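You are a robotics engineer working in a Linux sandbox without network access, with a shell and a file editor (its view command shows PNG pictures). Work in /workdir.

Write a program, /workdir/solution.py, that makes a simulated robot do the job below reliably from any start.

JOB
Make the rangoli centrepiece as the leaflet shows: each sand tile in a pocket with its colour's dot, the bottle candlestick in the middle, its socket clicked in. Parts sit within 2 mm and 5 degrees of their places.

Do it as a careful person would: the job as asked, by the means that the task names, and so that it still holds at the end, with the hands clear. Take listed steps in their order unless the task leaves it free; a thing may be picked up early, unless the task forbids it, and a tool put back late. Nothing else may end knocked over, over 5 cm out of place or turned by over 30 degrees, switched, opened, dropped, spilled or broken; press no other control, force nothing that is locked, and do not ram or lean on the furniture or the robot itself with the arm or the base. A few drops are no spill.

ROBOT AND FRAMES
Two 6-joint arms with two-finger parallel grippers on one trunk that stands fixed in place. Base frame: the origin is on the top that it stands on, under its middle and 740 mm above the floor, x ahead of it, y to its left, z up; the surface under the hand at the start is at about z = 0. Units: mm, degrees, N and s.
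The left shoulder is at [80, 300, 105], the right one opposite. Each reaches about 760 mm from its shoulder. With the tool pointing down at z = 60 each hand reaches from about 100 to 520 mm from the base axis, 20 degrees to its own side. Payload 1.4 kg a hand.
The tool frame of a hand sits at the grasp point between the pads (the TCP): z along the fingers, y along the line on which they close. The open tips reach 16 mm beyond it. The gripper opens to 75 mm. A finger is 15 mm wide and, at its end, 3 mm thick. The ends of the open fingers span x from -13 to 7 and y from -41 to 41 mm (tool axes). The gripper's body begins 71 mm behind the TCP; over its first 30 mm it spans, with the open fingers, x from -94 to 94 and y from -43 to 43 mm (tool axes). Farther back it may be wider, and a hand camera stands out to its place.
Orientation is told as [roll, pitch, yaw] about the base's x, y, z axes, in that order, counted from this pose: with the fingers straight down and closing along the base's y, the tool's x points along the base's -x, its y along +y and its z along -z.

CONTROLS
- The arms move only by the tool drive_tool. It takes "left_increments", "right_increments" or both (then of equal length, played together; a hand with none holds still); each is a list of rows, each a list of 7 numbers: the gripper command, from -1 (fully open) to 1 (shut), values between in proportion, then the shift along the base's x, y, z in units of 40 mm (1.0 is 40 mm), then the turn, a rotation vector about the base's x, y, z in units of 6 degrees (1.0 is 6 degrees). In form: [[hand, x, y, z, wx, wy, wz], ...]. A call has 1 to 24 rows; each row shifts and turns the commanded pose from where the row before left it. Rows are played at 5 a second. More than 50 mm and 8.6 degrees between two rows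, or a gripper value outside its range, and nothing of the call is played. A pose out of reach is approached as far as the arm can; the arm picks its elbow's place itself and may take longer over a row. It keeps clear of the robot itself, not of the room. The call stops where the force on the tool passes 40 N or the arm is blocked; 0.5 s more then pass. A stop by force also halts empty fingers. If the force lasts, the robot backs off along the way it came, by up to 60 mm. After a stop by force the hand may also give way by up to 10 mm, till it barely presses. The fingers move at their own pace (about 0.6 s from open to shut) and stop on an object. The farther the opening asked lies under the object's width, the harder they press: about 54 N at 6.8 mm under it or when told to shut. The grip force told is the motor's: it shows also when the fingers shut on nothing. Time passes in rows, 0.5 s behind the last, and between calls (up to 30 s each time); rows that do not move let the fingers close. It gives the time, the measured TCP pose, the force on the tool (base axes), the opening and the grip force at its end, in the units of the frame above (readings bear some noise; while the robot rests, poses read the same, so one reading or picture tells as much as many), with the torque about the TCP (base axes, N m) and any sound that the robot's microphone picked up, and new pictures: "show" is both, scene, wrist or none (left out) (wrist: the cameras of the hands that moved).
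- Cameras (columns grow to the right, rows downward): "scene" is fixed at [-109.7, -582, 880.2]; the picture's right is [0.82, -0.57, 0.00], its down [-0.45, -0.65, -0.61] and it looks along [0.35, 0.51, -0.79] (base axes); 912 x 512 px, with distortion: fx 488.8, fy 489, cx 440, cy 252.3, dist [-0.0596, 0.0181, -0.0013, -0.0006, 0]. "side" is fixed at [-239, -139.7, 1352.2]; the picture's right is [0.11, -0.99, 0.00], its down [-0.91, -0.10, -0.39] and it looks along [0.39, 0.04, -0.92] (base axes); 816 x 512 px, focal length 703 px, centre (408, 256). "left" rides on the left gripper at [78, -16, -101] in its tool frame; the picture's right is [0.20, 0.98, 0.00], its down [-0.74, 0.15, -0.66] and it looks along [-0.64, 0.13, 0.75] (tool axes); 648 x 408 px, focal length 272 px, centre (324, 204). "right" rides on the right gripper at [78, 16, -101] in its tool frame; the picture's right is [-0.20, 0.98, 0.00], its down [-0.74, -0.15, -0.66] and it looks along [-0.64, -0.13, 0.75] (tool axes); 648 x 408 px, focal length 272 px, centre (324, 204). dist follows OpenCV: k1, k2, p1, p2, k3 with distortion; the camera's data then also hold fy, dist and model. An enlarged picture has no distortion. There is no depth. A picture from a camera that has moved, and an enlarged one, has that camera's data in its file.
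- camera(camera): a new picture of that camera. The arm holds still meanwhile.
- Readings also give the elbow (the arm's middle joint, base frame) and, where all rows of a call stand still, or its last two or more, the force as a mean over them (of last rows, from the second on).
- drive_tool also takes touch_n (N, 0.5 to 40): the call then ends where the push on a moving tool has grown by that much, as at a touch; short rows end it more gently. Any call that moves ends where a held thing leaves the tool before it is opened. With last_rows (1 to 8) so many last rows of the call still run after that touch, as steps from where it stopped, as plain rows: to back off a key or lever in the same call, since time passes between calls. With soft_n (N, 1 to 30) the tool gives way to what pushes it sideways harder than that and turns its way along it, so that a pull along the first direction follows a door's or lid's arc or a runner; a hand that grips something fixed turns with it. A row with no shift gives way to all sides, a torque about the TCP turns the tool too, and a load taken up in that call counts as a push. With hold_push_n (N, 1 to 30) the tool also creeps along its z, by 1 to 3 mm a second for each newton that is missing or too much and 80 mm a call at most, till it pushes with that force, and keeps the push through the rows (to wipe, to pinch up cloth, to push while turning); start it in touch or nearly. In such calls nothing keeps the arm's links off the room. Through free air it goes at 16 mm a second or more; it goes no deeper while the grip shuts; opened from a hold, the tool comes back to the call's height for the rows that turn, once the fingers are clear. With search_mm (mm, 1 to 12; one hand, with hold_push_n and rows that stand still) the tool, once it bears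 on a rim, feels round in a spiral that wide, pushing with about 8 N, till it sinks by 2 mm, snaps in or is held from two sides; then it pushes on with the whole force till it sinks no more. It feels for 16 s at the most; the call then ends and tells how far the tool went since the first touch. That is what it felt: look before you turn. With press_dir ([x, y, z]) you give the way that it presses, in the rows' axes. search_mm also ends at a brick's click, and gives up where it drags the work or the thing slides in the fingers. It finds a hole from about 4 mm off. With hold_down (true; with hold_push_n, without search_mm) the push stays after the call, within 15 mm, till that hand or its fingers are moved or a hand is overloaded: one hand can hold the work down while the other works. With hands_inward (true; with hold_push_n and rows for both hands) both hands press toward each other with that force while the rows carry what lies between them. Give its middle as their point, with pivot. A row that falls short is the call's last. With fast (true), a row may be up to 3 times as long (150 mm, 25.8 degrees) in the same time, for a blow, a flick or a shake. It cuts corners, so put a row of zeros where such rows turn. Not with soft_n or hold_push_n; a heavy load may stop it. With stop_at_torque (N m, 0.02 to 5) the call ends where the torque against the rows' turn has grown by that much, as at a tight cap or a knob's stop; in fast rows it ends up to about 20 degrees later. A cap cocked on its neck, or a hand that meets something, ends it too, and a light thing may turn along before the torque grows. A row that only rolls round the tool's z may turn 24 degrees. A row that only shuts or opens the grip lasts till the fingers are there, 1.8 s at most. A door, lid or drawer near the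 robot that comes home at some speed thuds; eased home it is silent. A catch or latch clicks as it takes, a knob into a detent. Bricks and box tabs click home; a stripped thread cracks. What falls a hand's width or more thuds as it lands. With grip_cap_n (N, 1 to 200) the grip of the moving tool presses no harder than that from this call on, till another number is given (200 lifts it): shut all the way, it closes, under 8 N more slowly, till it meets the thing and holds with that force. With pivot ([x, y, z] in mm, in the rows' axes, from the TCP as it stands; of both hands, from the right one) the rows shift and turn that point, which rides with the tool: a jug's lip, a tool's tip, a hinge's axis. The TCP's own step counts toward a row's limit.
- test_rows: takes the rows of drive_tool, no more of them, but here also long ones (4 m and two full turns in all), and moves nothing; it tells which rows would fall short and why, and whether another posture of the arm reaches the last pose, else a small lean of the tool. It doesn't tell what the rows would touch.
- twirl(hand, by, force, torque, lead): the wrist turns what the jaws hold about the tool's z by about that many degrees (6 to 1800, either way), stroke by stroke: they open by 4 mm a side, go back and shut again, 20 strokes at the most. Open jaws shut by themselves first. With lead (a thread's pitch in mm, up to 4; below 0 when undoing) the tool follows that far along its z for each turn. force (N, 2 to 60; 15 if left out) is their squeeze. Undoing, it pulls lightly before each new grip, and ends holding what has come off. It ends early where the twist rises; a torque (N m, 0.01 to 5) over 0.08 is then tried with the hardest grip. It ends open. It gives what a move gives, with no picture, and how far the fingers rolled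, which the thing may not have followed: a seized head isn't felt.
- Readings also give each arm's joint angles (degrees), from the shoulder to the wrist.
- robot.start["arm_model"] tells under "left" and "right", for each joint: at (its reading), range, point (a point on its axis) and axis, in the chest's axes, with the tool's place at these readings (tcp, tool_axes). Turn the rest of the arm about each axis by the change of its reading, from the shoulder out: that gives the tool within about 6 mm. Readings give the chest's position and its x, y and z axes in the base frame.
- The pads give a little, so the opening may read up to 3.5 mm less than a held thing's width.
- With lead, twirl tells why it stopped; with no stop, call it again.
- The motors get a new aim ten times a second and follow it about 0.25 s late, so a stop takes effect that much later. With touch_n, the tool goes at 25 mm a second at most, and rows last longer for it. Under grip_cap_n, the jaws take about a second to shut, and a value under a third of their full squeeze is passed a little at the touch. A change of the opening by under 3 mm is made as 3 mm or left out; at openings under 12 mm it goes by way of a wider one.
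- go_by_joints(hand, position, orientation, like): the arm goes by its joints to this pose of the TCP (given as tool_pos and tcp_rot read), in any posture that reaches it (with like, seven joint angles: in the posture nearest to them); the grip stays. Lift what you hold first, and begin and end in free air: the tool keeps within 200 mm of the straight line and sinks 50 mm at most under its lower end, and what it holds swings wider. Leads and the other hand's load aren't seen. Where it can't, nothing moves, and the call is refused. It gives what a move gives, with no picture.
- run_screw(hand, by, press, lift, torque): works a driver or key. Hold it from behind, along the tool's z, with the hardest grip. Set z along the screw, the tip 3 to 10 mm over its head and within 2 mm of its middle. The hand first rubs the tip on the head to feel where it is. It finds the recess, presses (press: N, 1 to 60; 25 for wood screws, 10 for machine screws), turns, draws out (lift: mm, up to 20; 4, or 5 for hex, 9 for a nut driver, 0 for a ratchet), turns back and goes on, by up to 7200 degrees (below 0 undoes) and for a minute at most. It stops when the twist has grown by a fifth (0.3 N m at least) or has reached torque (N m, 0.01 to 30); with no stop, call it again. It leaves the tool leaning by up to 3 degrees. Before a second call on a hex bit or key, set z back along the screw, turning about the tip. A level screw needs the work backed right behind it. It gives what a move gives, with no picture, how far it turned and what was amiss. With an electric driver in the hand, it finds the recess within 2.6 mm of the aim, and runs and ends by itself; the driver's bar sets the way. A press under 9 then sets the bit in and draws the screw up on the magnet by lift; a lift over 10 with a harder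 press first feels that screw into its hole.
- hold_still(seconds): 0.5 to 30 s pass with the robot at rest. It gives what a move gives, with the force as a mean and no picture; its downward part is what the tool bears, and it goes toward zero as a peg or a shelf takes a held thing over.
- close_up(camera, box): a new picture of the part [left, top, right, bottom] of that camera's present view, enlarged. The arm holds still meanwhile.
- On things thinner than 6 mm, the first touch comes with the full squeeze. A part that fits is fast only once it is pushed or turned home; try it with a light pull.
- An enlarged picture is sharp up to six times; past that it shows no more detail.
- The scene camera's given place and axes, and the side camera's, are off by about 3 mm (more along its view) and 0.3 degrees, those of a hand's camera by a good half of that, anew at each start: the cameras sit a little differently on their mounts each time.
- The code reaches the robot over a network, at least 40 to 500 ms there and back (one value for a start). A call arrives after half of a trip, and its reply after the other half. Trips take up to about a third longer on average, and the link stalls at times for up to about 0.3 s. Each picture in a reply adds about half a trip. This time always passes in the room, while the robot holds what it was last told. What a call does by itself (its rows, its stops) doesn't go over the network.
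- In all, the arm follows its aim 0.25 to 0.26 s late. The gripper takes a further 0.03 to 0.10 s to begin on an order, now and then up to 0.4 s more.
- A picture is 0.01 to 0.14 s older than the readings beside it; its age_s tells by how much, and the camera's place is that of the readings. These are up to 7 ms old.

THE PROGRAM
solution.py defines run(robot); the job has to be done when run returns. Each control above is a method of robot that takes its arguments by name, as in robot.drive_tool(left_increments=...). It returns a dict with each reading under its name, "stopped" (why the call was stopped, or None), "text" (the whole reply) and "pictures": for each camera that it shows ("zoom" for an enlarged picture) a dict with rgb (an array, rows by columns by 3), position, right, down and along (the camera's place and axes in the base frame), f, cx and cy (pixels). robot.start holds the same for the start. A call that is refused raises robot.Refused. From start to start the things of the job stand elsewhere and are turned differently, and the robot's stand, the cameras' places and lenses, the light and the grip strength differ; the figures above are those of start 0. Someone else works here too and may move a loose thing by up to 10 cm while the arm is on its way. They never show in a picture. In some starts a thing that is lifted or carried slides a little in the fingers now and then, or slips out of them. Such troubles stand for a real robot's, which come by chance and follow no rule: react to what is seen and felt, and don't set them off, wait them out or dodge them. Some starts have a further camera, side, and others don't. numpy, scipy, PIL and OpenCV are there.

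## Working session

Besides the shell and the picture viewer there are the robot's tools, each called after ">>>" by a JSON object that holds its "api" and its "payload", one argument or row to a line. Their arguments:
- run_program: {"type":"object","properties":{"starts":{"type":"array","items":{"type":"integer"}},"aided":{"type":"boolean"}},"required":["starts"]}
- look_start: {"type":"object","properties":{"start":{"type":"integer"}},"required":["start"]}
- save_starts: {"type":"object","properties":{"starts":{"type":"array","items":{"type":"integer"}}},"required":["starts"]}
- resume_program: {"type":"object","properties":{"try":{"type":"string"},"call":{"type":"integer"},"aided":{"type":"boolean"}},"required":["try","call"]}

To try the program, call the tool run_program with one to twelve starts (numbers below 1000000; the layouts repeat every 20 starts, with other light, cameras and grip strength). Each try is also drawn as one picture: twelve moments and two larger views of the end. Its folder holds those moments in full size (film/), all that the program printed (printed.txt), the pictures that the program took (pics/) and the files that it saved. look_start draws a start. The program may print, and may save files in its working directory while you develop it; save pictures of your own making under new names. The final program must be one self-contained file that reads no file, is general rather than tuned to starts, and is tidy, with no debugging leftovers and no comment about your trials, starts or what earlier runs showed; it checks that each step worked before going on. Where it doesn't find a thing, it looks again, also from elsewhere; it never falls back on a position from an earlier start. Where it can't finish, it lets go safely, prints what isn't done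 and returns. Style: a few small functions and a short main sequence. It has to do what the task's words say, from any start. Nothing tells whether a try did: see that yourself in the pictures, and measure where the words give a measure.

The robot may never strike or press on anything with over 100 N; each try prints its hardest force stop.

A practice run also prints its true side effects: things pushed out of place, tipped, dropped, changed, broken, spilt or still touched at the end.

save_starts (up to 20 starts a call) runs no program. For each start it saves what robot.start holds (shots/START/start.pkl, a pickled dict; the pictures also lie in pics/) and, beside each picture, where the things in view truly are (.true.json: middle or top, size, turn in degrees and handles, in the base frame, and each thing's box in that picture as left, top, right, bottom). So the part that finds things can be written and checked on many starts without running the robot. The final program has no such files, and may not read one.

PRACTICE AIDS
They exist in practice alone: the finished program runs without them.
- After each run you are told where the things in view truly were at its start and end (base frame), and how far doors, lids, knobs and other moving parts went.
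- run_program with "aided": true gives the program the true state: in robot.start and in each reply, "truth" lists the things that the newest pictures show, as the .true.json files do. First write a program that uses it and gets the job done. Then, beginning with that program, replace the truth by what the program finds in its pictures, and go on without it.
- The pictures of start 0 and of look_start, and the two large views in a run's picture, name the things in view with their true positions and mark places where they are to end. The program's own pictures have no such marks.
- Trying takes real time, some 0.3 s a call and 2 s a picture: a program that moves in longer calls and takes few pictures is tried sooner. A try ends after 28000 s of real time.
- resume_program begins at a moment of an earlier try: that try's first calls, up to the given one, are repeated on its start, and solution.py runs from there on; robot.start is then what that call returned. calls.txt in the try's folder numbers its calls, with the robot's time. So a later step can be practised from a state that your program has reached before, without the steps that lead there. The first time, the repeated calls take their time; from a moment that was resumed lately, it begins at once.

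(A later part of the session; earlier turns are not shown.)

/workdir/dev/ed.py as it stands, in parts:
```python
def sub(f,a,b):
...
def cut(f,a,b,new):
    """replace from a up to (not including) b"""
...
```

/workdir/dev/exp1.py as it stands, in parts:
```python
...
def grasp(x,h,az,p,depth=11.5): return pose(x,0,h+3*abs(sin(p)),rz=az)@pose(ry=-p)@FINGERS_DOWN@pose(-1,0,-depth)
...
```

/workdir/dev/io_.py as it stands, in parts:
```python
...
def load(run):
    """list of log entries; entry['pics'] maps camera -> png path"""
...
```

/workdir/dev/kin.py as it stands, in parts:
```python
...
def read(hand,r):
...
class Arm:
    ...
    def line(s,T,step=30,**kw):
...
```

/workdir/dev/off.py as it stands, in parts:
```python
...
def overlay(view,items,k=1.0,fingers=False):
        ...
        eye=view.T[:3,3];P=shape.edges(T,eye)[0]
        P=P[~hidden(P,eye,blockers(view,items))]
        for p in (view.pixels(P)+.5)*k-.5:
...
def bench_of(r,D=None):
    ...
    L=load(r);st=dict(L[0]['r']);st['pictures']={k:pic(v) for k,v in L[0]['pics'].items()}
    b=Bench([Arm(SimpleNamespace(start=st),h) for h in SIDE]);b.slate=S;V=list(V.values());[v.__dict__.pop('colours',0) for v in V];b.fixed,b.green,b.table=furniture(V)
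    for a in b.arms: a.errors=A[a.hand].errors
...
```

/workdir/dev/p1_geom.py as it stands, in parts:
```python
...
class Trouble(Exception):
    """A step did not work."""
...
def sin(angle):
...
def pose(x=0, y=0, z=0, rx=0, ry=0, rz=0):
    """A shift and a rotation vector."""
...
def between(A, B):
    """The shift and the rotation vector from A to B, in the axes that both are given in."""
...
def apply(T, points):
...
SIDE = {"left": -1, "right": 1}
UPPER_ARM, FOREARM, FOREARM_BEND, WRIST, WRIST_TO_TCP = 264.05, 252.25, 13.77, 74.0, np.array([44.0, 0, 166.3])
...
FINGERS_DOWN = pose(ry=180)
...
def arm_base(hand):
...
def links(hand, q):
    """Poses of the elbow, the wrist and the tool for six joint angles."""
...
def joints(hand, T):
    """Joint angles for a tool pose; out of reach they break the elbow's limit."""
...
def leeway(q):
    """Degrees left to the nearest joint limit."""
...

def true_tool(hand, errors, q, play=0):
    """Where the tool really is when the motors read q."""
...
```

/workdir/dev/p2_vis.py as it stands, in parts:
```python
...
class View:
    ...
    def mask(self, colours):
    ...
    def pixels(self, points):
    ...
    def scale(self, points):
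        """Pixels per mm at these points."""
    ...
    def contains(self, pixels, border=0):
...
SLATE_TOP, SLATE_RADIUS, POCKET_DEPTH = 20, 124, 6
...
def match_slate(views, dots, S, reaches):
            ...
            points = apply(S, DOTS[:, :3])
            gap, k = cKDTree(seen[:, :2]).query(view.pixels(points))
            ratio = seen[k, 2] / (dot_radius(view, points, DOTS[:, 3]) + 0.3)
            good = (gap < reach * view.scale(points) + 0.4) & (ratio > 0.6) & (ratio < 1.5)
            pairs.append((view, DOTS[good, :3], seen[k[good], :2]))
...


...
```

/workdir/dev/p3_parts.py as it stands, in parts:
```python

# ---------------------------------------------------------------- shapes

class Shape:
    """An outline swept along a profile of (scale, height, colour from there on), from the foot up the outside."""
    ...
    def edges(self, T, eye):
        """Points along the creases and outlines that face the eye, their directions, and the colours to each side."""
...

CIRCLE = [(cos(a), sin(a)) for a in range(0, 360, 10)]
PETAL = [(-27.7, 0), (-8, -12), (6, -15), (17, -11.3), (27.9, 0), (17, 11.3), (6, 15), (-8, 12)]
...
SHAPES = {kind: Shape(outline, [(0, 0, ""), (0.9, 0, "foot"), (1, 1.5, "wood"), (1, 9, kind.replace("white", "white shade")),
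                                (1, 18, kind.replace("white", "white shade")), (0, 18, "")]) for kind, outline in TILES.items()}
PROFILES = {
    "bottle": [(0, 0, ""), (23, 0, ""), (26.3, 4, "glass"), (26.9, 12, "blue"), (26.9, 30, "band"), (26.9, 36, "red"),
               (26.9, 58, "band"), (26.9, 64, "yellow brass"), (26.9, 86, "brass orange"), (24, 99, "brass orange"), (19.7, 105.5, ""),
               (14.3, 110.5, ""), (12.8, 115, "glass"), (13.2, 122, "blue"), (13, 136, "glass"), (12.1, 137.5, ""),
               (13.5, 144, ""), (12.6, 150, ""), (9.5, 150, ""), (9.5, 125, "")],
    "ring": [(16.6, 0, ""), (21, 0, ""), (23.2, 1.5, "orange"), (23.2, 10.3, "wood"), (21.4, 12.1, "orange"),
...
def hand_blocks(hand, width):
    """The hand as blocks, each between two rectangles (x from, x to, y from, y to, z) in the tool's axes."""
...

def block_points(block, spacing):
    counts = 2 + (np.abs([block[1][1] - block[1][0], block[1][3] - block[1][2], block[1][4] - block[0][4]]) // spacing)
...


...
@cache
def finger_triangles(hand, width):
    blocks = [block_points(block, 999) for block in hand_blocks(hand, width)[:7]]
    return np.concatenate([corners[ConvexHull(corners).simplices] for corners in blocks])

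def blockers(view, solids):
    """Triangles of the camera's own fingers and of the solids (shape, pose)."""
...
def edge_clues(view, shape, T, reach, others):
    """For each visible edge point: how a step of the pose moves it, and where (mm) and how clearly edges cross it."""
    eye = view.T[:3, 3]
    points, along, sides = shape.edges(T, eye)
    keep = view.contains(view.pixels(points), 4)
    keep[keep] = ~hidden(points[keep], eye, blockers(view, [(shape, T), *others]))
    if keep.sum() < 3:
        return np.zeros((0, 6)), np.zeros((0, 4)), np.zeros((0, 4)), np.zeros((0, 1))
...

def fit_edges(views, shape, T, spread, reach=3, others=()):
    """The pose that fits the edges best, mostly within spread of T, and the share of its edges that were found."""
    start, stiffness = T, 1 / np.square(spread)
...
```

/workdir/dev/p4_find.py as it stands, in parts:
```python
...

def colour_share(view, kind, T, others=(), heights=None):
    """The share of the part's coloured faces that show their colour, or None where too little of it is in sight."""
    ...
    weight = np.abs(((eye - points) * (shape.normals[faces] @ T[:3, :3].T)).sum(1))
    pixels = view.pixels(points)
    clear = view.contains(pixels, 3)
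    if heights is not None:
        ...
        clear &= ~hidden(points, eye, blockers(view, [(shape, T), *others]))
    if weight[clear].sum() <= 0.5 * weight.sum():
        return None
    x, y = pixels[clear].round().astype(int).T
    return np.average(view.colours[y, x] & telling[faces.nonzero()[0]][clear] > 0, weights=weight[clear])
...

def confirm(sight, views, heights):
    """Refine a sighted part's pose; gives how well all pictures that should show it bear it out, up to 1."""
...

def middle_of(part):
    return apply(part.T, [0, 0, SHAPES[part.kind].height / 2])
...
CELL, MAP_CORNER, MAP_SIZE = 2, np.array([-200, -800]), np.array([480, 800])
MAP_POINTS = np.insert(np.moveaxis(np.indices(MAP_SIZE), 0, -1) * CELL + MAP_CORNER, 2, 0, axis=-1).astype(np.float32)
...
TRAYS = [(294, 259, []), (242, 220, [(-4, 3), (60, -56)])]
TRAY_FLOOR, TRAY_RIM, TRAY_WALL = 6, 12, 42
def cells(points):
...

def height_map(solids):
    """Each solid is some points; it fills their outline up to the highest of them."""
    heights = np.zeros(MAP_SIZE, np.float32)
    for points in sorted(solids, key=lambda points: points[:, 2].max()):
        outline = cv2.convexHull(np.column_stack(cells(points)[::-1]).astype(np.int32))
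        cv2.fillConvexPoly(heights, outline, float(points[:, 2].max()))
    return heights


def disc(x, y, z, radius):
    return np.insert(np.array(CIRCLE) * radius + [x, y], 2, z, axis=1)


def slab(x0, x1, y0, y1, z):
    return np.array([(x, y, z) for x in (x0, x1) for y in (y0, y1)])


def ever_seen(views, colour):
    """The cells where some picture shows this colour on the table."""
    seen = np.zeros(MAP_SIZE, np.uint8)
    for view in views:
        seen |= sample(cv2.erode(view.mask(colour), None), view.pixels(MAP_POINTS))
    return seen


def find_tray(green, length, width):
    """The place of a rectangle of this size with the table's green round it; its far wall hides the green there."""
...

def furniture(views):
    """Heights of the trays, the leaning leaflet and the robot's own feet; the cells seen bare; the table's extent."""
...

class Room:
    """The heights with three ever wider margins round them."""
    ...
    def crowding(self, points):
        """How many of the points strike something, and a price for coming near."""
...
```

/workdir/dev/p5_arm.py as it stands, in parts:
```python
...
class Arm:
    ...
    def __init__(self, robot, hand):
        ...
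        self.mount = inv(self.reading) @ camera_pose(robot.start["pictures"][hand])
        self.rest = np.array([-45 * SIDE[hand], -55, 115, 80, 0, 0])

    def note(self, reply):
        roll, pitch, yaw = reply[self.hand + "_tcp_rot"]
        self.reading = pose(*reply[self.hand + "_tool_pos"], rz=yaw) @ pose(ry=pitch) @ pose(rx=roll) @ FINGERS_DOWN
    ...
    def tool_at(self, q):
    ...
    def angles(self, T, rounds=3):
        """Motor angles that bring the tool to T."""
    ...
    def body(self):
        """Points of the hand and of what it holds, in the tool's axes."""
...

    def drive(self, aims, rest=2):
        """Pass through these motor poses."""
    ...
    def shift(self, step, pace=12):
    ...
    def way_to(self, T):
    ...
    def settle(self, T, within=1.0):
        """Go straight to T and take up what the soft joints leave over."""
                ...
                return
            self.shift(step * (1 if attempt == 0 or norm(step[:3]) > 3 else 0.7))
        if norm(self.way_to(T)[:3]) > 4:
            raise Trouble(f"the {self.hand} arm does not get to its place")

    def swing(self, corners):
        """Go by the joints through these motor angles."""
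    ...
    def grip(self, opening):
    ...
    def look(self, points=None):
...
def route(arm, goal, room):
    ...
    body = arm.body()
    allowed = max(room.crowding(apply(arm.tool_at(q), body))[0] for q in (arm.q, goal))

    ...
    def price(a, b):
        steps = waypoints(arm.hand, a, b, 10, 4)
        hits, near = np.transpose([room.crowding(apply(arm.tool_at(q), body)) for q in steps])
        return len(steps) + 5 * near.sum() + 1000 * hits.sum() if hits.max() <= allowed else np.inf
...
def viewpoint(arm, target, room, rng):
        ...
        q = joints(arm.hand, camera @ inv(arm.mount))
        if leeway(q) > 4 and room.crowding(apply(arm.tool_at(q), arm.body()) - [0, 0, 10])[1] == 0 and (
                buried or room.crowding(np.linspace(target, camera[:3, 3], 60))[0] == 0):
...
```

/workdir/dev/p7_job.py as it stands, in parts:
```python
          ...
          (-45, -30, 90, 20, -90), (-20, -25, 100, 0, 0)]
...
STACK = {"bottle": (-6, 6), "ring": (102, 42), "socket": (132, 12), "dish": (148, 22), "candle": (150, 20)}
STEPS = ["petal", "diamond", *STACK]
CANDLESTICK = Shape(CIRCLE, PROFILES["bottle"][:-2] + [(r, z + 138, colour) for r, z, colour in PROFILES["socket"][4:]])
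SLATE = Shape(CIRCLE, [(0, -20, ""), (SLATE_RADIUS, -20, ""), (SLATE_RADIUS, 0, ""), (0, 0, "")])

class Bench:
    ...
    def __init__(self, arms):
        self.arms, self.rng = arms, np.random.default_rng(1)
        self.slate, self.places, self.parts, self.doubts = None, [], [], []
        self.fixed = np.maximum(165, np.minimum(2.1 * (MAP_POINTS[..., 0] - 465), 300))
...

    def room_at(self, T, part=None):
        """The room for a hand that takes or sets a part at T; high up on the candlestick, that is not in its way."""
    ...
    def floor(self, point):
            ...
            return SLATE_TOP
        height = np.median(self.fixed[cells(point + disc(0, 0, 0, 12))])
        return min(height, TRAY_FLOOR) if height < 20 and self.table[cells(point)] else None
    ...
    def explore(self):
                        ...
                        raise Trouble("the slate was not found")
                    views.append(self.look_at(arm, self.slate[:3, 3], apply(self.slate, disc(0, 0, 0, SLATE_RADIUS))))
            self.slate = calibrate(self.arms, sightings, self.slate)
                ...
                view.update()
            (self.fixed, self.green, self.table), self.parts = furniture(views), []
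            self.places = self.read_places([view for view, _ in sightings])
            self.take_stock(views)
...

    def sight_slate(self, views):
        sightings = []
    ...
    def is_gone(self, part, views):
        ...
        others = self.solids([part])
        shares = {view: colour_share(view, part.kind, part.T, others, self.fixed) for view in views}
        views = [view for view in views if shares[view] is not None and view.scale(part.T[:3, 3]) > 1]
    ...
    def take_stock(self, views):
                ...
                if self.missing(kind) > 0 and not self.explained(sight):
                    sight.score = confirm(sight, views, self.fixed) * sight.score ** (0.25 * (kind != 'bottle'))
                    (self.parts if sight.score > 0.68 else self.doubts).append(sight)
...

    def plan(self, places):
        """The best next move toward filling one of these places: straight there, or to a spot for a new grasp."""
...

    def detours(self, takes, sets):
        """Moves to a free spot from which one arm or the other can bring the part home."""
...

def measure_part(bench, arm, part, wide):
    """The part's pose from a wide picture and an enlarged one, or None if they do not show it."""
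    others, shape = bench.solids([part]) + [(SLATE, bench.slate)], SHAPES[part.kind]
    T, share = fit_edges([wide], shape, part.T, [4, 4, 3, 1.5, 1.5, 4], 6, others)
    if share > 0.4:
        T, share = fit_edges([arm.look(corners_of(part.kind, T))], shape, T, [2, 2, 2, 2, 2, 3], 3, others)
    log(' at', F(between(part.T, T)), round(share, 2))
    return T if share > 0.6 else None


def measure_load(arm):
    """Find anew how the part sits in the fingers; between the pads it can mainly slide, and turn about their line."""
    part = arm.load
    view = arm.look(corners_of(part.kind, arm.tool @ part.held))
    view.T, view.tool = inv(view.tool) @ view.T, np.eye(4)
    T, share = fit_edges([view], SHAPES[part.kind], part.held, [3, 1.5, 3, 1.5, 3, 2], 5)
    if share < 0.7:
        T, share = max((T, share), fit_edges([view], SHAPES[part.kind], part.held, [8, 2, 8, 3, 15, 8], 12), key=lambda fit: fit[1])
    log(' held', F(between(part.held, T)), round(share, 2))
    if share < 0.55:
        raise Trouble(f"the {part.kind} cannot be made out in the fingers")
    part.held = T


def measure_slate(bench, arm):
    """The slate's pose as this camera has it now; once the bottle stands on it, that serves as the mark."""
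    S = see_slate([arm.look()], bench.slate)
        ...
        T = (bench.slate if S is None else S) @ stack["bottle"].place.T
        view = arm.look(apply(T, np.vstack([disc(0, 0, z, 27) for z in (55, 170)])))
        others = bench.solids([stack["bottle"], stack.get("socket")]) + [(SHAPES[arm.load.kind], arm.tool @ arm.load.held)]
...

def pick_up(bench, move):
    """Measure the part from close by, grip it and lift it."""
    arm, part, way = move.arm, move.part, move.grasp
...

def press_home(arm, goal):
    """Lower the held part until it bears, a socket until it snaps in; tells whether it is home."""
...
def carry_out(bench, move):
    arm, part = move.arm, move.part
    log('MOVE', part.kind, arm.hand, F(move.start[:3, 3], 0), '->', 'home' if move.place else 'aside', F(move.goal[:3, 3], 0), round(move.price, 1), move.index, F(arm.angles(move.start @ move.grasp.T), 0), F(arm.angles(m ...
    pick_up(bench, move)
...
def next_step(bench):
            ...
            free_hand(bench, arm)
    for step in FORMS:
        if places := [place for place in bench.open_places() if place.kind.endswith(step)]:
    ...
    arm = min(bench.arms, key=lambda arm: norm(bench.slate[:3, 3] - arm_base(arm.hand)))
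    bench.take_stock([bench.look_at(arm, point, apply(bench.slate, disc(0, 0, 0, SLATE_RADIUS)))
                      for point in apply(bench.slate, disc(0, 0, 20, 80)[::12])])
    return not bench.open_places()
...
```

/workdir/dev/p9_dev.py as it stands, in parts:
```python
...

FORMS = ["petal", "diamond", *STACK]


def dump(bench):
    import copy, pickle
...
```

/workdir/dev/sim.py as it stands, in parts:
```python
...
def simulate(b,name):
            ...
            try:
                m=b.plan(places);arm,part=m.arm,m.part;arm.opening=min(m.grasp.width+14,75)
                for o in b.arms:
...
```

View /workdir/v/a.png

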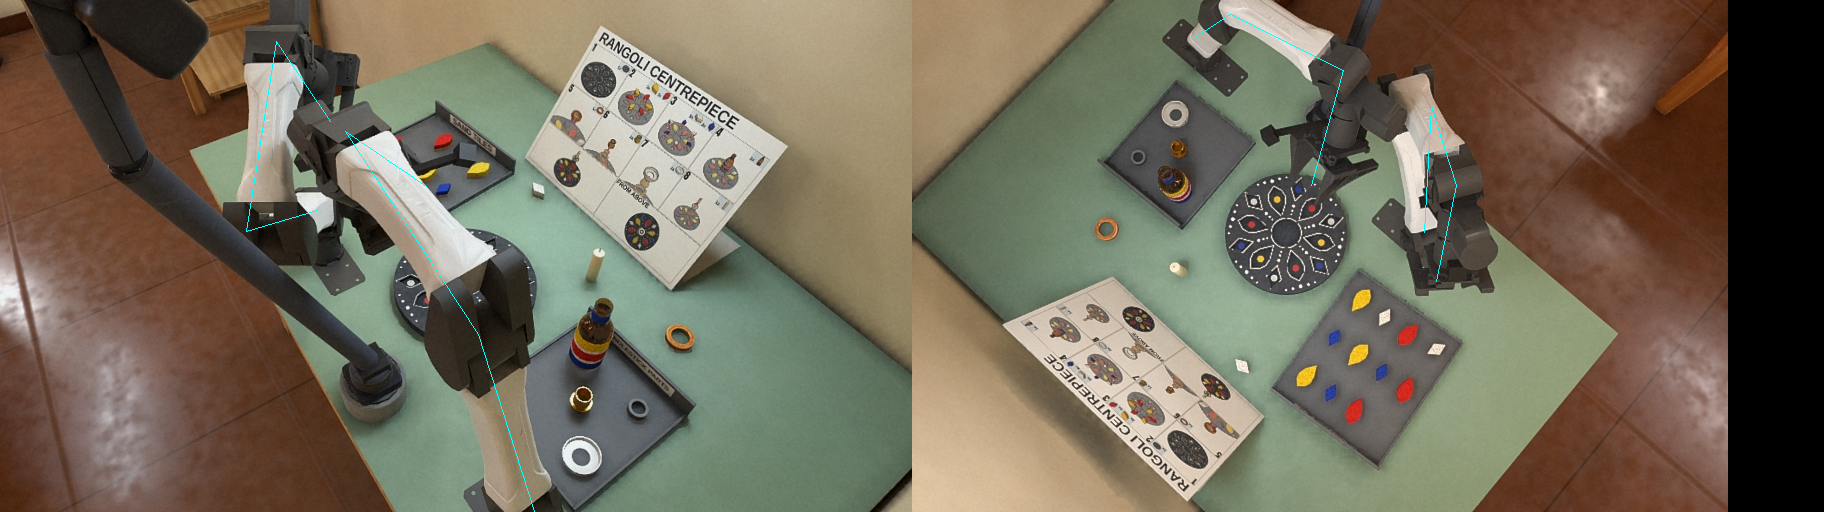

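```bash
cd /workdir/dev; python - <<'E'
from ed import *
# ---- geometry
sub('p1_geom.py','''def true_tool(''','''def balls(hand, q):
    """Balls (x, y, z, radius) that cover an arm: eight up to the elbow, five on the forearm, three on the hand."""
    base, (elbow, wrist, tool) = pose(*arm_base(hand), rz=q[0]), links(hand, q)
    middles = [apply(base, [(0, 0, -60), (0, 0, 0)]), np.linspace(apply(base, [20, 0, 0]), elbow[:3, 3], 7)[:-1],
               np.linspace(elbow[:3, 3], wrist[:3, 3], 5), apply(wrist, [-80, 0, WRIST]),
               apply(tool, [(-37, 0, -51), (78, 17 * SIDE[hand], -120)])]
    return np.c_[np.vstack(middles), [52] * 2 + [36] * 6 + [58] * 5 + [48, 76, 30]]


def gap(some, others):
    return (norm(some[:, None, :3] - others[:, :3], axis=2) - some[:, 3:] - others[:, 3]).min()


def true_tool(''')
sub('p2_vis.py','gap, k = cKDTree','miss, k = cKDTree');sub('p2_vis.py','(gap < reach','(miss < reach')
# ---- occlusion in one place
cut('p3_parts.py','def block_points(','@cache\ndef finger_tri','''def block_points(block, across, along):
    return np.array([(x, y, z) for x0, x1, y0, y1, z in np.linspace(*block, 2 + (block[0][4] - block[1][4]) // along)
                     for x in np.linspace(x0, x1, 2 + int((x1 - x0) / across))
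                     for y in np.linspace(y0, y1, 2 + int(abs(y1 - y0) / across))])


@cache
def hand_points(hand, width):
    return np.vstack([block_points(block, 14, 4 if k < 6 else 14) for k, block in enumerate(hand_blocks(hand, width))])


''')
sub('p3_parts.py','block_points(block, 999)','block_points(block, 999, 999)')
cut('p3_parts.py','def blockers(','\n\n# ------','''def triangles_of(solids):
    """Each solid is a shape and its pose."""
    return np.concatenate([apply(T, shape.triangles) for shape, T in solids])


def hidden(points, eye, triangles):
    """Which points the triangles hide from the eye."""
    triangles = (triangles - eye)[np.abs(np.linalg.det(triangles - eye)) > 1]
    a, b, c = ((points - eye).astype(np.float32) @ m.T for m in inv(triangles).astype(np.float32).transpose(2, 0, 1))
    return ((a > 0) & (b > 0) & (c > 0) & (a + b + c > 1 + 1 / norm(points - eye, axis=1, keepdims=True))).any(1)


def in_sight(view, points, solids):
    """Which points are in the picture and hidden neither by the solids nor by the camera's own fingers."""
    fingers = apply(view.tool, finger_triangles(view.arm.hand, round(view.width - 0.5)))
    clear = view.contains(view.pixels(points), 4)
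    if clear.any():
        clear[clear] = ~hidden(points[clear], view.T[:3, 3], np.vstack([fingers, triangles_of(solids)]))
    return clear
''')
sub('p3_parts.py','''    eye = view.T[:3, 3]
    points, along, sides = shape.edges(T, eye)
    keep = view.contains(view.pixels(points), 4)
    keep[keep] = ~hidden(points[keep], eye, blockers(view, [(shape, T), *others]))
''','''    points, along, sides = shape.edges(T, view.T[:3, 3])
    keep = in_sight(view, points, [(shape, T), *others])
''')
sub('p3_parts.py','''CIRCLE = [''','''def prism(outline, height):
    return Shape(outline, [(0, 0, ""), (1, 0, ""), (1, height, ""), (0, height, "")])


CIRCLE = [''')
sub('p4_find.py','def colour_share(view, kind, T, others=(), heights=None):','def colour_share(view, kind, T, others=()):')
cut('p4_find.py','    pixels = view.pixels(points)\n    clear','    if weight[clear]','    clear = in_sight(view, points, [(shape, T), *others])\n')
sub('p4_find.py','x, y = pixels[clear].round()','x, y = view.pixels(points[clear]).round()')
cut('p4_find.py','def confirm(','def middle_of','''def confirm(sight, views, others):
    """Refine a sighted part's pose; gives how well all pictures that should show it bear it out, up to 1."""
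    shape, shares = SHAPES[sight.kind], {view: colour_share(view, sight.kind, sight.T, others) for view in views}
    shown = sorted((view for view in views if shares[view] is not None), key=lambda view: -shares[view])
    if not shown:
        return 0
    sight.T = fit_edges(shown[:3], shape, sight.T, [4, 4, 0.1, 0.05, 0.05, 4], 3 + shape.height / 25, others)[0]
    better = shown[:(len(shown) * 2 + 2) // 3]
    detail = sum(view.scale(sight.T[:3, 3]) for view in better)
    return np.mean([colour_share(view, sight.kind, sight.T, others) or 0 for view in better]) * min(1, detail) ** 0.5


''')
cut('p4_find.py','def height_map(','def ever_seen','''def height_map(solids):
    """The height of the solids over each cell; what they overhang counts as filled."""
    slices = [apply(T, np.vstack(rings)) for shape, T in solids for rings in zip(shape.corners, shape.corners[1:])]
    heights = np.zeros(MAP_SIZE, np.float32)
    for points in sorted(slices, key=lambda points: points[:, 2].max()):
        outline = cv2.convexHull(np.column_stack(cells(points)[::-1]).astype(np.int32))
        cv2.fillConvexPoly(heights, outline, float(points[:, 2].max()))
    return heights


def convex(mask):
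    """The cells within the convex outline of these."""
    filled = np.zeros(MAP_SIZE, np.uint8)
    return cv2.fillConvexPoly(filled, cv2.convexHull(cv2.findNonZero(mask)), 1) if mask.any() else filled


def circle(x, y, radius):
    return np.array(CIRCLE) * radius + [x, y]


def rectangle(x0, x1, y0, y1):
    return [(x0, y0), (x1, y0), (x1, y1), (x0, y1)]


''')
cut('p4_find.py','def furniture(','class Room','''def furniture(green):
    """The trays and the robot's own feet, as solids."""
    solids = [(prism(circle(0, 0, 65), 600), pose())]
    for hand in SIDE:
        feet = prism(circle(0, 0, 52), 150), prism(rectangle(-40, 40, -105, 105), 12)
        solids += [(shape, pose(*arm_base(hand)[:2])) for shape in feet]
    for length, width, holders in TRAYS:
        x, y, T = length / 2, width / 2, find_tray(green, length, width)
        solids += [(prism(rectangle(-x, x, -y, y), TRAY_FLOOR), T),
                   (prism(rectangle(-2.5, 2.5, -y, y), TRAY_WALL), T @ pose(x - 2.5)),
                   (prism(rectangle(-2.5, 2.5, -y, y), TRAY_RIM), T @ pose(2.5 - x))]
        solids += [(prism(rectangle(-x, x, -2.5, 2.5), TRAY_RIM), T @ pose(0, side * (y - 2.5))) for side in (-1, 1)]
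        solids += [(prism(circle(0, 0, 15), 18), T @ pose(*at)) for at in holders]
    return solids


def leaflet_heights(views, bare):
    """The leaflet leans back from its lower edge, which is where white begins on cells never seen bare."""
    paper = ever_seen(views, "white") & ~bare & (np.abs(MAP_POINTS[..., 0] - 550) < 130)
    paper = convex(cv2.morphologyEx(paper, cv2.MORPH_OPEN, np.ones((15, 35))))
    return np.minimum(np.maximum.accumulate(paper).cumsum(0) * CELL * 2.1, 300)


''')
# ---- arm
sub('p5_arm.py','''        self.rest = np.array([-45 * SIDE[hand], -55, 115, 80, 0, 0])
''','''        self.rest = np.array([-45 * SIDE[hand], -55, 115, 80, 0, 0])
        self.neighbour = balls(hand, self.rest) * [1, -1, 1, 1]
        self.walls, self.failures = (680, -650, 650), []
''')
sub('p5_arm.py','''    def drive(self''','''    def crowding(self, q, room, body):
        """As the room's, at these angles; the walls, the resting other arm and this arm's own links count too."""
        own, (far, right, left) = balls(self.hand, q), self.walls
        x, y, _, radius = own[8:].T
        clearance = min(gap(own[-2:], own[:8]) - 8, gap(own[8:], self.neighbour) - 20,
                        (np.min([far - x, y - right, left - y], 0) - radius).min())
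        hits, price = room.crowding(apply(self.tool_at(q), body))
        return hits + max(0, -clearance), price

    def drive(self''')
sub('p5_arm.py','''                return
            self.shift(step * (1 if attempt == 0 or norm(step[:3]) > 3 else 0.7))
        if norm(self.way_to(T)[:3]) > 4:
            raise Trouble(f"the {self.hand} arm does not get to its place")
''','''                return
            if attempt > 1 and norm(step[:3]) > 5:
                raise Trouble(f"the {self.hand} arm does not get to its place")
            self.shift(step * (1 if attempt == 0 or norm(step[:3]) > 3 else 0.7))
''')
sub('p5_arm.py','max(room.crowding(apply(arm.tool_at(q), body))[0] for q','max(arm.crowding(q, room, body)[0] for q')
sub('p5_arm.py','[room.crowding(apply(arm.tool_at(q), body)) for q in steps]','[arm.crowding(q, room, body) for q in steps]')
sub('p5_arm.py','''room.crowding(apply(arm.tool_at(q), arm.body()) - [0, 0, 10])[1] == 0 and (''','''arm.crowding(q, room, arm.body() + [0, 0, 10]) == (0, 0) and (''')
E
cat > p6_plan.py <<'E'


# ---------------------------------------------------------------- choosing how to move a part

STANDOFF, LIFT = pose(z=-35), 18


def grasps(width, height, depth=11.5, turns=(0,), along=(0,), price=0):
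    """Tool poses in the part's axes; the pads meet the part at this height, so far beyond the TCP."""
    return [SimpleNamespace(width=width, opening=min(width + 14, 75) * (width > 0), price=price + abs(pitch) / 20,
                            T=pose(rz=turn) @ pose(x * (-1 if turn == 180 else 1), 0, height + 3 * abs(sin(pitch)), ry=-pitch)
                            @ FINGERS_DOWN @ pose(-1, 0, -depth))
            for turn, x, pitch in product(turns, along, (-28, -20, -10, 0, 10, 20, 28, 35, 45))]


GRASPS = {"petal": grasps(30, 13, turns=(0, 180), along=(6,)) + grasps(30, 17.5, turns=(0, 180), along=(6,), price=8)
          + grasps(55.6, 13, turns=(90, -90), price=8),
          "diamond": grasps(24, 13, price=0.5) + grasps(20.6, 13, turns=(31, -31)) + grasps(39.6, 13, turns=(90,), price=4)
          + grasps(20.6, 13, turns=(31, -31), along=(-7, 7), price=4)
          + grasps(20.6, 17.5, turns=(31, -31), along=(-7, 0, 7), price=9),
          "bottle": grasps(27, 134, 4), "ring": grasps(46, 7.5), "socket": grasps(26, 28, 10), "dish": grasps(56, 7.5),
          "candle": grasps(20, 55, 7)}
# The shut fingertips on top of a part that is low enough to be slid.
TIPS = {form: grasps(0, height + 1, 16, range(0, 360, 20), along) for form, height, along in [
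    ("petal", 18, (0,)), ("diamond", 18, (0,)), ("ring", 12, (-19, 19)), ("dish", 3, (-20, 20))]}
# The turns about its upright axis under which a part looks the same.
ALIKE = {"petal": [0], "diamond": [0, 180], **{kind: range(0, 360, 15) for kind in PROFILES}}


def form_of(kind):
    return kind.split()[-1]


def price_of(arm, way, T, room, then):
    """How awkward a grasp is at a part's pose T, on the way there and after the shift that follows; inf if barred."""
    tool = T @ way.T
    if leeway(joints(arm.hand, tool)) < -2:
        return np.inf
    price = way.price + 10 * sum(norm(between(tool, failed)) < 12 for failed in arm.failures)
    for P in (tool, tool @ STANDOFF, then @ tool):
        q = arm.angles(P, 1)
        hits, near = arm.crowding(q, room, hand_points(arm.hand, round(way.opening))) if leeway(q) > 2 else (1, 0)
        if hits > 0:
            return np.inf
        price += near / 4 + 2 / leeway(q) + abs(q[5]) / 600
    return price


def holds(arm, kind, T, room, rise, among=None):
    """For each grasp that works on a part at T and above it: its least price, and the part's pose turned to suit."""
    ways, turned = GRASPS[form_of(kind)], [T @ pose(rz=turn) for turn in ALIKE[form_of(kind)]]
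    best = {k: min(((price_of(arm, ways[k], U, room, pose(z=rise)), U) for U in turned), key=lambda hold: hold[0])
            for k in (range(len(ways)) if among is None else among)}
    return {k: hold for k, hold in best.items() if hold[0] < np.inf}


def moves(arm, part, takes, place, sets):
    """The ways to bring a part to a place with one grasp."""
    return [SimpleNamespace(price=takes[k][0] + sets[k][0], arm=arm, part=part, place=place, start=takes[k][1],
                            goal=sets[k][1], index=k, grasp=GRASPS[form_of(part.kind)][k]) for k in takes.keys() & sets.keys()]


def slides(arms, part, room):
    """The ways to slide a hemmed-in part a little, each priced with the grasp that it makes possible."""
    foot, found = apply(part.T, SHAPES[part.kind].skin) + [0, 0, 3], []
    for step in circle(0, 0, 22)[::3] if form_of(part.kind) in TIPS else []:
        if max(room.crowding(foot + [*step * k, 0])[0] for k in (0.6, 1, 1.4)) == 0:
            goal = pose(*step) @ part.T
            then = min([40] + [hold[0] for arm in arms for hold in holds(arm, part.kind, goal, room, LIFT).values()])
            found += [SimpleNamespace(price=then + 12 + price_of(arm, way, part.T, room, pose(*step * 1.4)), arm=arm, part=part,
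                                      place=None, start=part.T, goal=goal, index=0, grasp=way)
                      for arm, way in product(arms, TIPS[form_of(part.kind)])]
    return [move for move in found if move.price < np.inf]
E
python - <<'E'
from ed import *
f='p7_job.py'
sub(f,'''SLATE = Shape(CIRCLE, [(0, -20, ""), (SLATE_RADIUS, -20, ""), (SLATE_RADIUS, 0, ""), (0, 0, "")])''','''SLATE = prism(circle(0, 0, SLATE_RADIUS), SLATE_TOP)''')
cut(f,'        self.slate, self.places','    def room_at','''        self.slate, self.places, self.parts, self.doubts, self.tall = None, [], [], [], []
        self.fixed = np.maximum(165, np.minimum(2.1 * (MAP_POINTS[..., 0] - 465), 300))

    def solids(self, without=()):
        """The parts, the slate and the taller furniture."""
        return ([(SHAPES[part.kind], part.T) for part in self.parts if not any(part is other for other in without)]
                + ([] if self.slate is None else [(SLATE, self.slate @ pose(z=-SLATE_TOP))]) + self.tall)

    def heights(self, without=()):
        return np.maximum(self.fixed, height_map(self.solids(without)))

    def rim(self, z=0, radius=SLATE_RADIUS):
        return apply(self.slate, np.insert(circle(0, 0, radius), 2, z, axis=1))

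''')
sub(f,'cells(point + disc(0, 0, 0, 12))','cells(circle(*point[:2], 12))')
sub(f,'self.slate[:3, 3], apply(self.slate, disc(0, 0, 0, SLATE_RADIUS))))','self.slate[:3, 3], self.rim()))')
sub(f,'''            (self.fixed, self.green, self.table), self.parts = furniture(views), []
''','''            self.map_table(views)
''')
sub(f,'''    def sight_slate(''','''    def map_table(self, views):
        """Note the furniture and the table's extent; walls may stand along its edges."""
        self.green, self.parts = ever_seen(views, "green"), []
        solids, table = furniture(self.green), convex(cv2.erode(self.green, np.ones((15, 15)))) > 0
        self.tall = [solid for solid in solids if solid[0].height > 20]
        self.fixed = np.maximum(height_map(solids), leaflet_heights(views, self.green | (height_map(solids) > 0)))
        self.table = table & (MAP_POINTS[..., 0] > 60) & (MAP_POINTS[..., 0] < 680)
        x, y, _ = MAP_POINTS[table].T
        for arm in self.arms:
            arm.walls = max(x.max(), 680), min(y.min(), -650), max(y.max(), 650)

    def sight_slate(''')
sub(f,'colour_share(view, part.kind, part.T, others, self.fixed)','colour_share(view, part.kind, part.T, others)')
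sub(f,'''fit_edges(
            views, SHAPES[part.kind], part.T, [3, 3, 2, 1, 1, 3], 5, others)[1] < 0.5''','''fit_edges(
            views, SHAPES[part.kind], part.T, RESTING, 6, others)[1] < 0.5''')
sub(f,'''STEPS = [''','''# How far the pose of a part that rests, or is held, is usually off what is known of it.
RESTING, HELD = [3, 3, 1.5, 0.4, 0.4, 4], [1.2, 0.8, 1.2, 1.2, 2, 2]
STEPS = [''')
sub(f,'confirm(sight, views, self.fixed)','confirm(sight, views, self.tall)')
cut(f,'    def plan(self','    def detours','''    def plan(self, wanted):
        """The best next move toward filling one of these places; what lies loose on the slate goes first."""
        loose = [part for part in self.parts if part.place is None]
        parts = ([part for part in loose if norm((part.T - self.slate)[:2, 3]) < SLATE_RADIUS][:1]
                 or [part for part in loose if any(place.kind == part.kind for place in wanted)])
        places = [place for place in self.open_places() if any(place.kind == part.kind for part in parts)]
        room = self.room_at(self.slate @ places[0].T, parts[0] if len(parts) == 1 else None)
        sets = [(arm, place, holds(arm, place.kind, self.slate @ place.T, room, place.slide + LIFT))
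                for place, arm in product(places, self.arms)]
        rooms = [self.room_at(part.T, part) for part in parts]
        takes = [(arm, part, holds(arm, part.kind, part.T, room, self.lift(part)))
                 for part, room in zip(parts, rooms) for arm in self.arms]
        options = [move for (arm, part, take), (other, place, set_) in product(takes, sets)
                   if arm is other and part.kind == place.kind and places[0].kind.endswith(form_of(wanted[0].kind))
                   for move in moves(arm, part, take, place, set_)]
        if all(move.price > 16 for move in options):
            options += self.detours([take for take in takes if take[2]], [set_ for set_ in sets if set_[2]])
        if all(hold[0] > 14 for _, _, take in takes for hold in take.values()):
            options += [move for part, room in zip(parts, rooms) for move in slides(self.arms, part, room)]
        if not options:
            raise Trouble(f"no arm can bring the {parts[0].kind} to its place")
        return min(options, key=lambda move: move.price + self.rng.uniform(0, 0.5))

''')
cut(f,'def measure_part(','def measure_slate','''def measure_part(bench, arm, part, wide):
    """The part's pose from a wide picture and an enlarged one, or None if they do not show it."""
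    others, shape = bench.solids([part]), SHAPES[part.kind]
    T, share = fit_edges([wide], shape, part.T, RESTING, 7, others)
    if share > 0.35:
        T, share = fit_edges([arm.look(corners_of(part.kind, T))], shape, T, [1.5, 1.5, 1.5, 0.4, 0.4, 2], 3, others)
    log(' at', F(between(part.T, T)), round(share, 2))
    return T if share > 0.48 else None


def measure_load(arm):
    """Find anew how the part sits in the fingers; between the pads it can mainly slide, and turn about their line."""
    part = arm.load
    view = arm.look(corners_of(part.kind, arm.tool @ part.held))
    view.T, view.tool = inv(view.tool) @ view.T, np.eye(4)
    T, share = fit_edges([view], SHAPES[part.kind], part.held, HELD, 6)
    if share < 0.45:
        T, share = fit_edges([view], SHAPES[part.kind], part.held, [5, 1, 5, 1.5, 10, 3], 12)
        share -= 0.2
    log(' held', F(between(part.held, T)), round(share, 2))
    if share < 0.45:
        raise Trouble(f"the {part.kind} cannot be made out in the fingers")
    part.held = T


''')
sub(f,'apply(T, np.vstack([disc(0, 0, z, 27) for z in (55, 170)]))','apply(T @ pose(z=55), prism(circle(0, 0, 27), 115).skin)')
cut(f,'def pick_up(','def press_home','''def approach(bench, move):
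    """Bring the hand before the part and measure it: from there, or first from elsewhere if it is hidden from there."""
    arm, part, before = move.arm, move.part, move.grasp.T @ STANDOFF
    arm.opening, part.T = move.grasp.opening, move.start
    eye = apply(part.T @ before, arm.mount[:3, 3])
    screened = hidden(corners_of(part.kind, part.T), eye, triangles_of(bench.tall)).mean() > 0.3
    if screened:
        wide = bench.look_at(arm, apply(part.T, [0, 0, SHAPES[part.kind].height + 3]))
    else:
        bench.travel(arm, arm.angles(part.T @ before))
        wide = arm.look()
    if bench.take_stock([wide]):
        raise Trouble("something has been moved")
    T = measure_part(bench, arm, part, wide)
    if T is None:
        bench.forget(part)
        raise Trouble(f"the {part.kind} is not where it was")
    part.T = T
    if price_of(arm, move.grasp, T, bench.room_at(T, part), pose()) == np.inf and norm(between(move.start, T)) > 3:
        raise Trouble(f"the {part.kind} needs another grasp")
    if screened:
        bench.travel(arm, arm.angles(T @ before))


def slide(bench, move):
    """Set the shut fingertips on the part and draw it along; the soft wrist trails, so go by the readings."""
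    arm, part, step = move.arm, move.part, between(move.start, move.goal)
    start = part.T @ move.grasp.T
    with suppress(Trouble):
        arm.settle(pose(z=3) @ start)
        arm.shift([0, 0, -8, 0, 0, 0], 3)
        for _ in range(8):
            if between(start, arm.tool) @ step < 0.9 * step @ step:
                arm.shift(step / 4, 3)
        log(' slid', F(between(start, arm.tool)), arm.reply[arm.hand + '_force'])
    arm.shift([0, 0, 25, 0, 0, 0], 6)
    arm.failures.append(start)
    part.T = move.goal
    bench.forget(part)


def pick_up(bench, move):
    """Grip the part and lift it."""
    arm, part, way = move.arm, move.part, move.grasp
    with suppress(Trouble):
        arm.settle(part.T @ way.T @ pose(z=-14), 1.5)
        arm.settle(part.T @ way.T, 0.8)
        log(' grasp', F(between(part.T @ way.T, arm.tool)))
        arm.grip(0)
    bench.forget(part)
    log(' width', arm.width)
    if not -5 < arm.width - way.width < 2:
        arm.failures.append(part.T @ way.T)
        let_go(arm, max(way.width, arm.width - 10))
        raise Trouble(f"the fingers missed the {part.kind}")
    arm.load, part.held, part.index = part, inv(arm.tool) @ part.T, move.index
    arm.shift([0, 0, bench.lift(part), 0, 0, 0], 6)


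''')
sub(f,'''    pick_up(bench, move)
    if move.place:''','''    approach(bench, move)
    if move.grasp.width == 0:
        return slide(bench, move)
    pick_up(bench, move)
    if move.place:''')
sub(f,"'home' if move.place else 'aside'","'home' if move.place else 'aside' if move.grasp.width else 'slide'")
sub(f,'for step in FORMS:','for step in STEPS:')
sub(f,'''    bench.take_stock([bench.look_at(arm, point, apply(bench.slate, disc(0, 0, 0, SLATE_RADIUS)))
                      for point in apply(bench.slate, disc(0, 0, 20, 80)[::12])])''','''    bench.take_stock([bench.look_at(arm, point, bench.rim()) for point in bench.rim(20, 80)[::12]])''')
sub('p9_dev.py','FORMS = ["petal", "diamond", *STACK]\n\n\n','')
s=open('off.py').read()
s=s.replace('P=P[~hidden(P,eye,blockers(view,items))]','P=P[in_sight(view,P,items)]').replace('b.fixed,b.green,b.table=furniture(V)','b.map_table(V)')
open('off.py','w').write(s)
s=open('sim.py').read().replace('FORMS','STEPS').replace('min(m.grasp.width+14,75)','m.grasp.opening')
open('sim.py','w').write(s)
E
cat > t40.py <<'E'
from off import *
import pickle
b=bench_of('009_start7');arm=b.arms[0];room=Room(np.zeros(MAP_SIZE)-999);body=np.zeros((1,3))
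G=pickle.load(open('guard.pkl','rb'))+[g[:2] for g in pickle.load(open('guard2.pkl','rb'))[:200]]
for name,sel in(('body',lambda t:'body' in t),('other',lambda t:'other arm' in t),('free',lambda t:'short' not in t)):
    h=np.array([arm.crowding(q,room,body)[0] for q,t in G if sel(t)]);print(name,len(h),(h>0).sum())
for q in ([-90,28,51,73,-39,70],[-88,28,53,82,-36,101],[-94,25,56,84,-34,74],[-86,48,54,75,-1,68],[-70,45,59,72,23,76],[-72,-45,132,65,0,10],arm.rest): print(arm.crowding(np.array(q),room,body)[0],end=' ')
print([arm.crowding(np.array([-a,b_,c,84,-d,-e]),room,body)[0] for a,b_,c,d,e in SURVEY],arm.walls)
E
python t40.py; python sim.py
```

```text
body 123 115
other 61 59
free 454 51
31.59203055516207 23.974406086350157 34.29211273786679 33.24523852492359 0 1.202939668535663 0 [np.int64(0), np.int64(0), np.int64(0), np.int64(0), np.int64(0), np.int64(0), np.int64(0), np.int64(0), np.int64(0), np.int64(0)] (np.float32(758.0), np.float32(-800.0), 650)
009_start0 33 pL3 pL4 pL4 pL4 pR4 pR6 dL3 dL4 dL4 dL4 dL7 dR8 bR2 rR4 sR3 dR5 cR4Traceback (most recent call last):
  File "/workdir/dev/sim.py", line 22, in <module>
    for r in list(D)[:6]: simulate(bench_of(r,D),r)
                          ~~~~~~~~^^^^^^^^^^^^^^^^^
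  File "/workdir/dev/sim.py", line 9, in simulate
    m=b.plan(places);arm,part=m.arm,m.part;arm.opening=m.grasp.opening
  File "/workdir/dev/main.py", line 1118, in plan
    room = self.room_at(self.slate @ places[0].T, parts[0] if len(parts) == 1 else None)
                                     ~~~~~~^^^
IndexError: list index out of range
```

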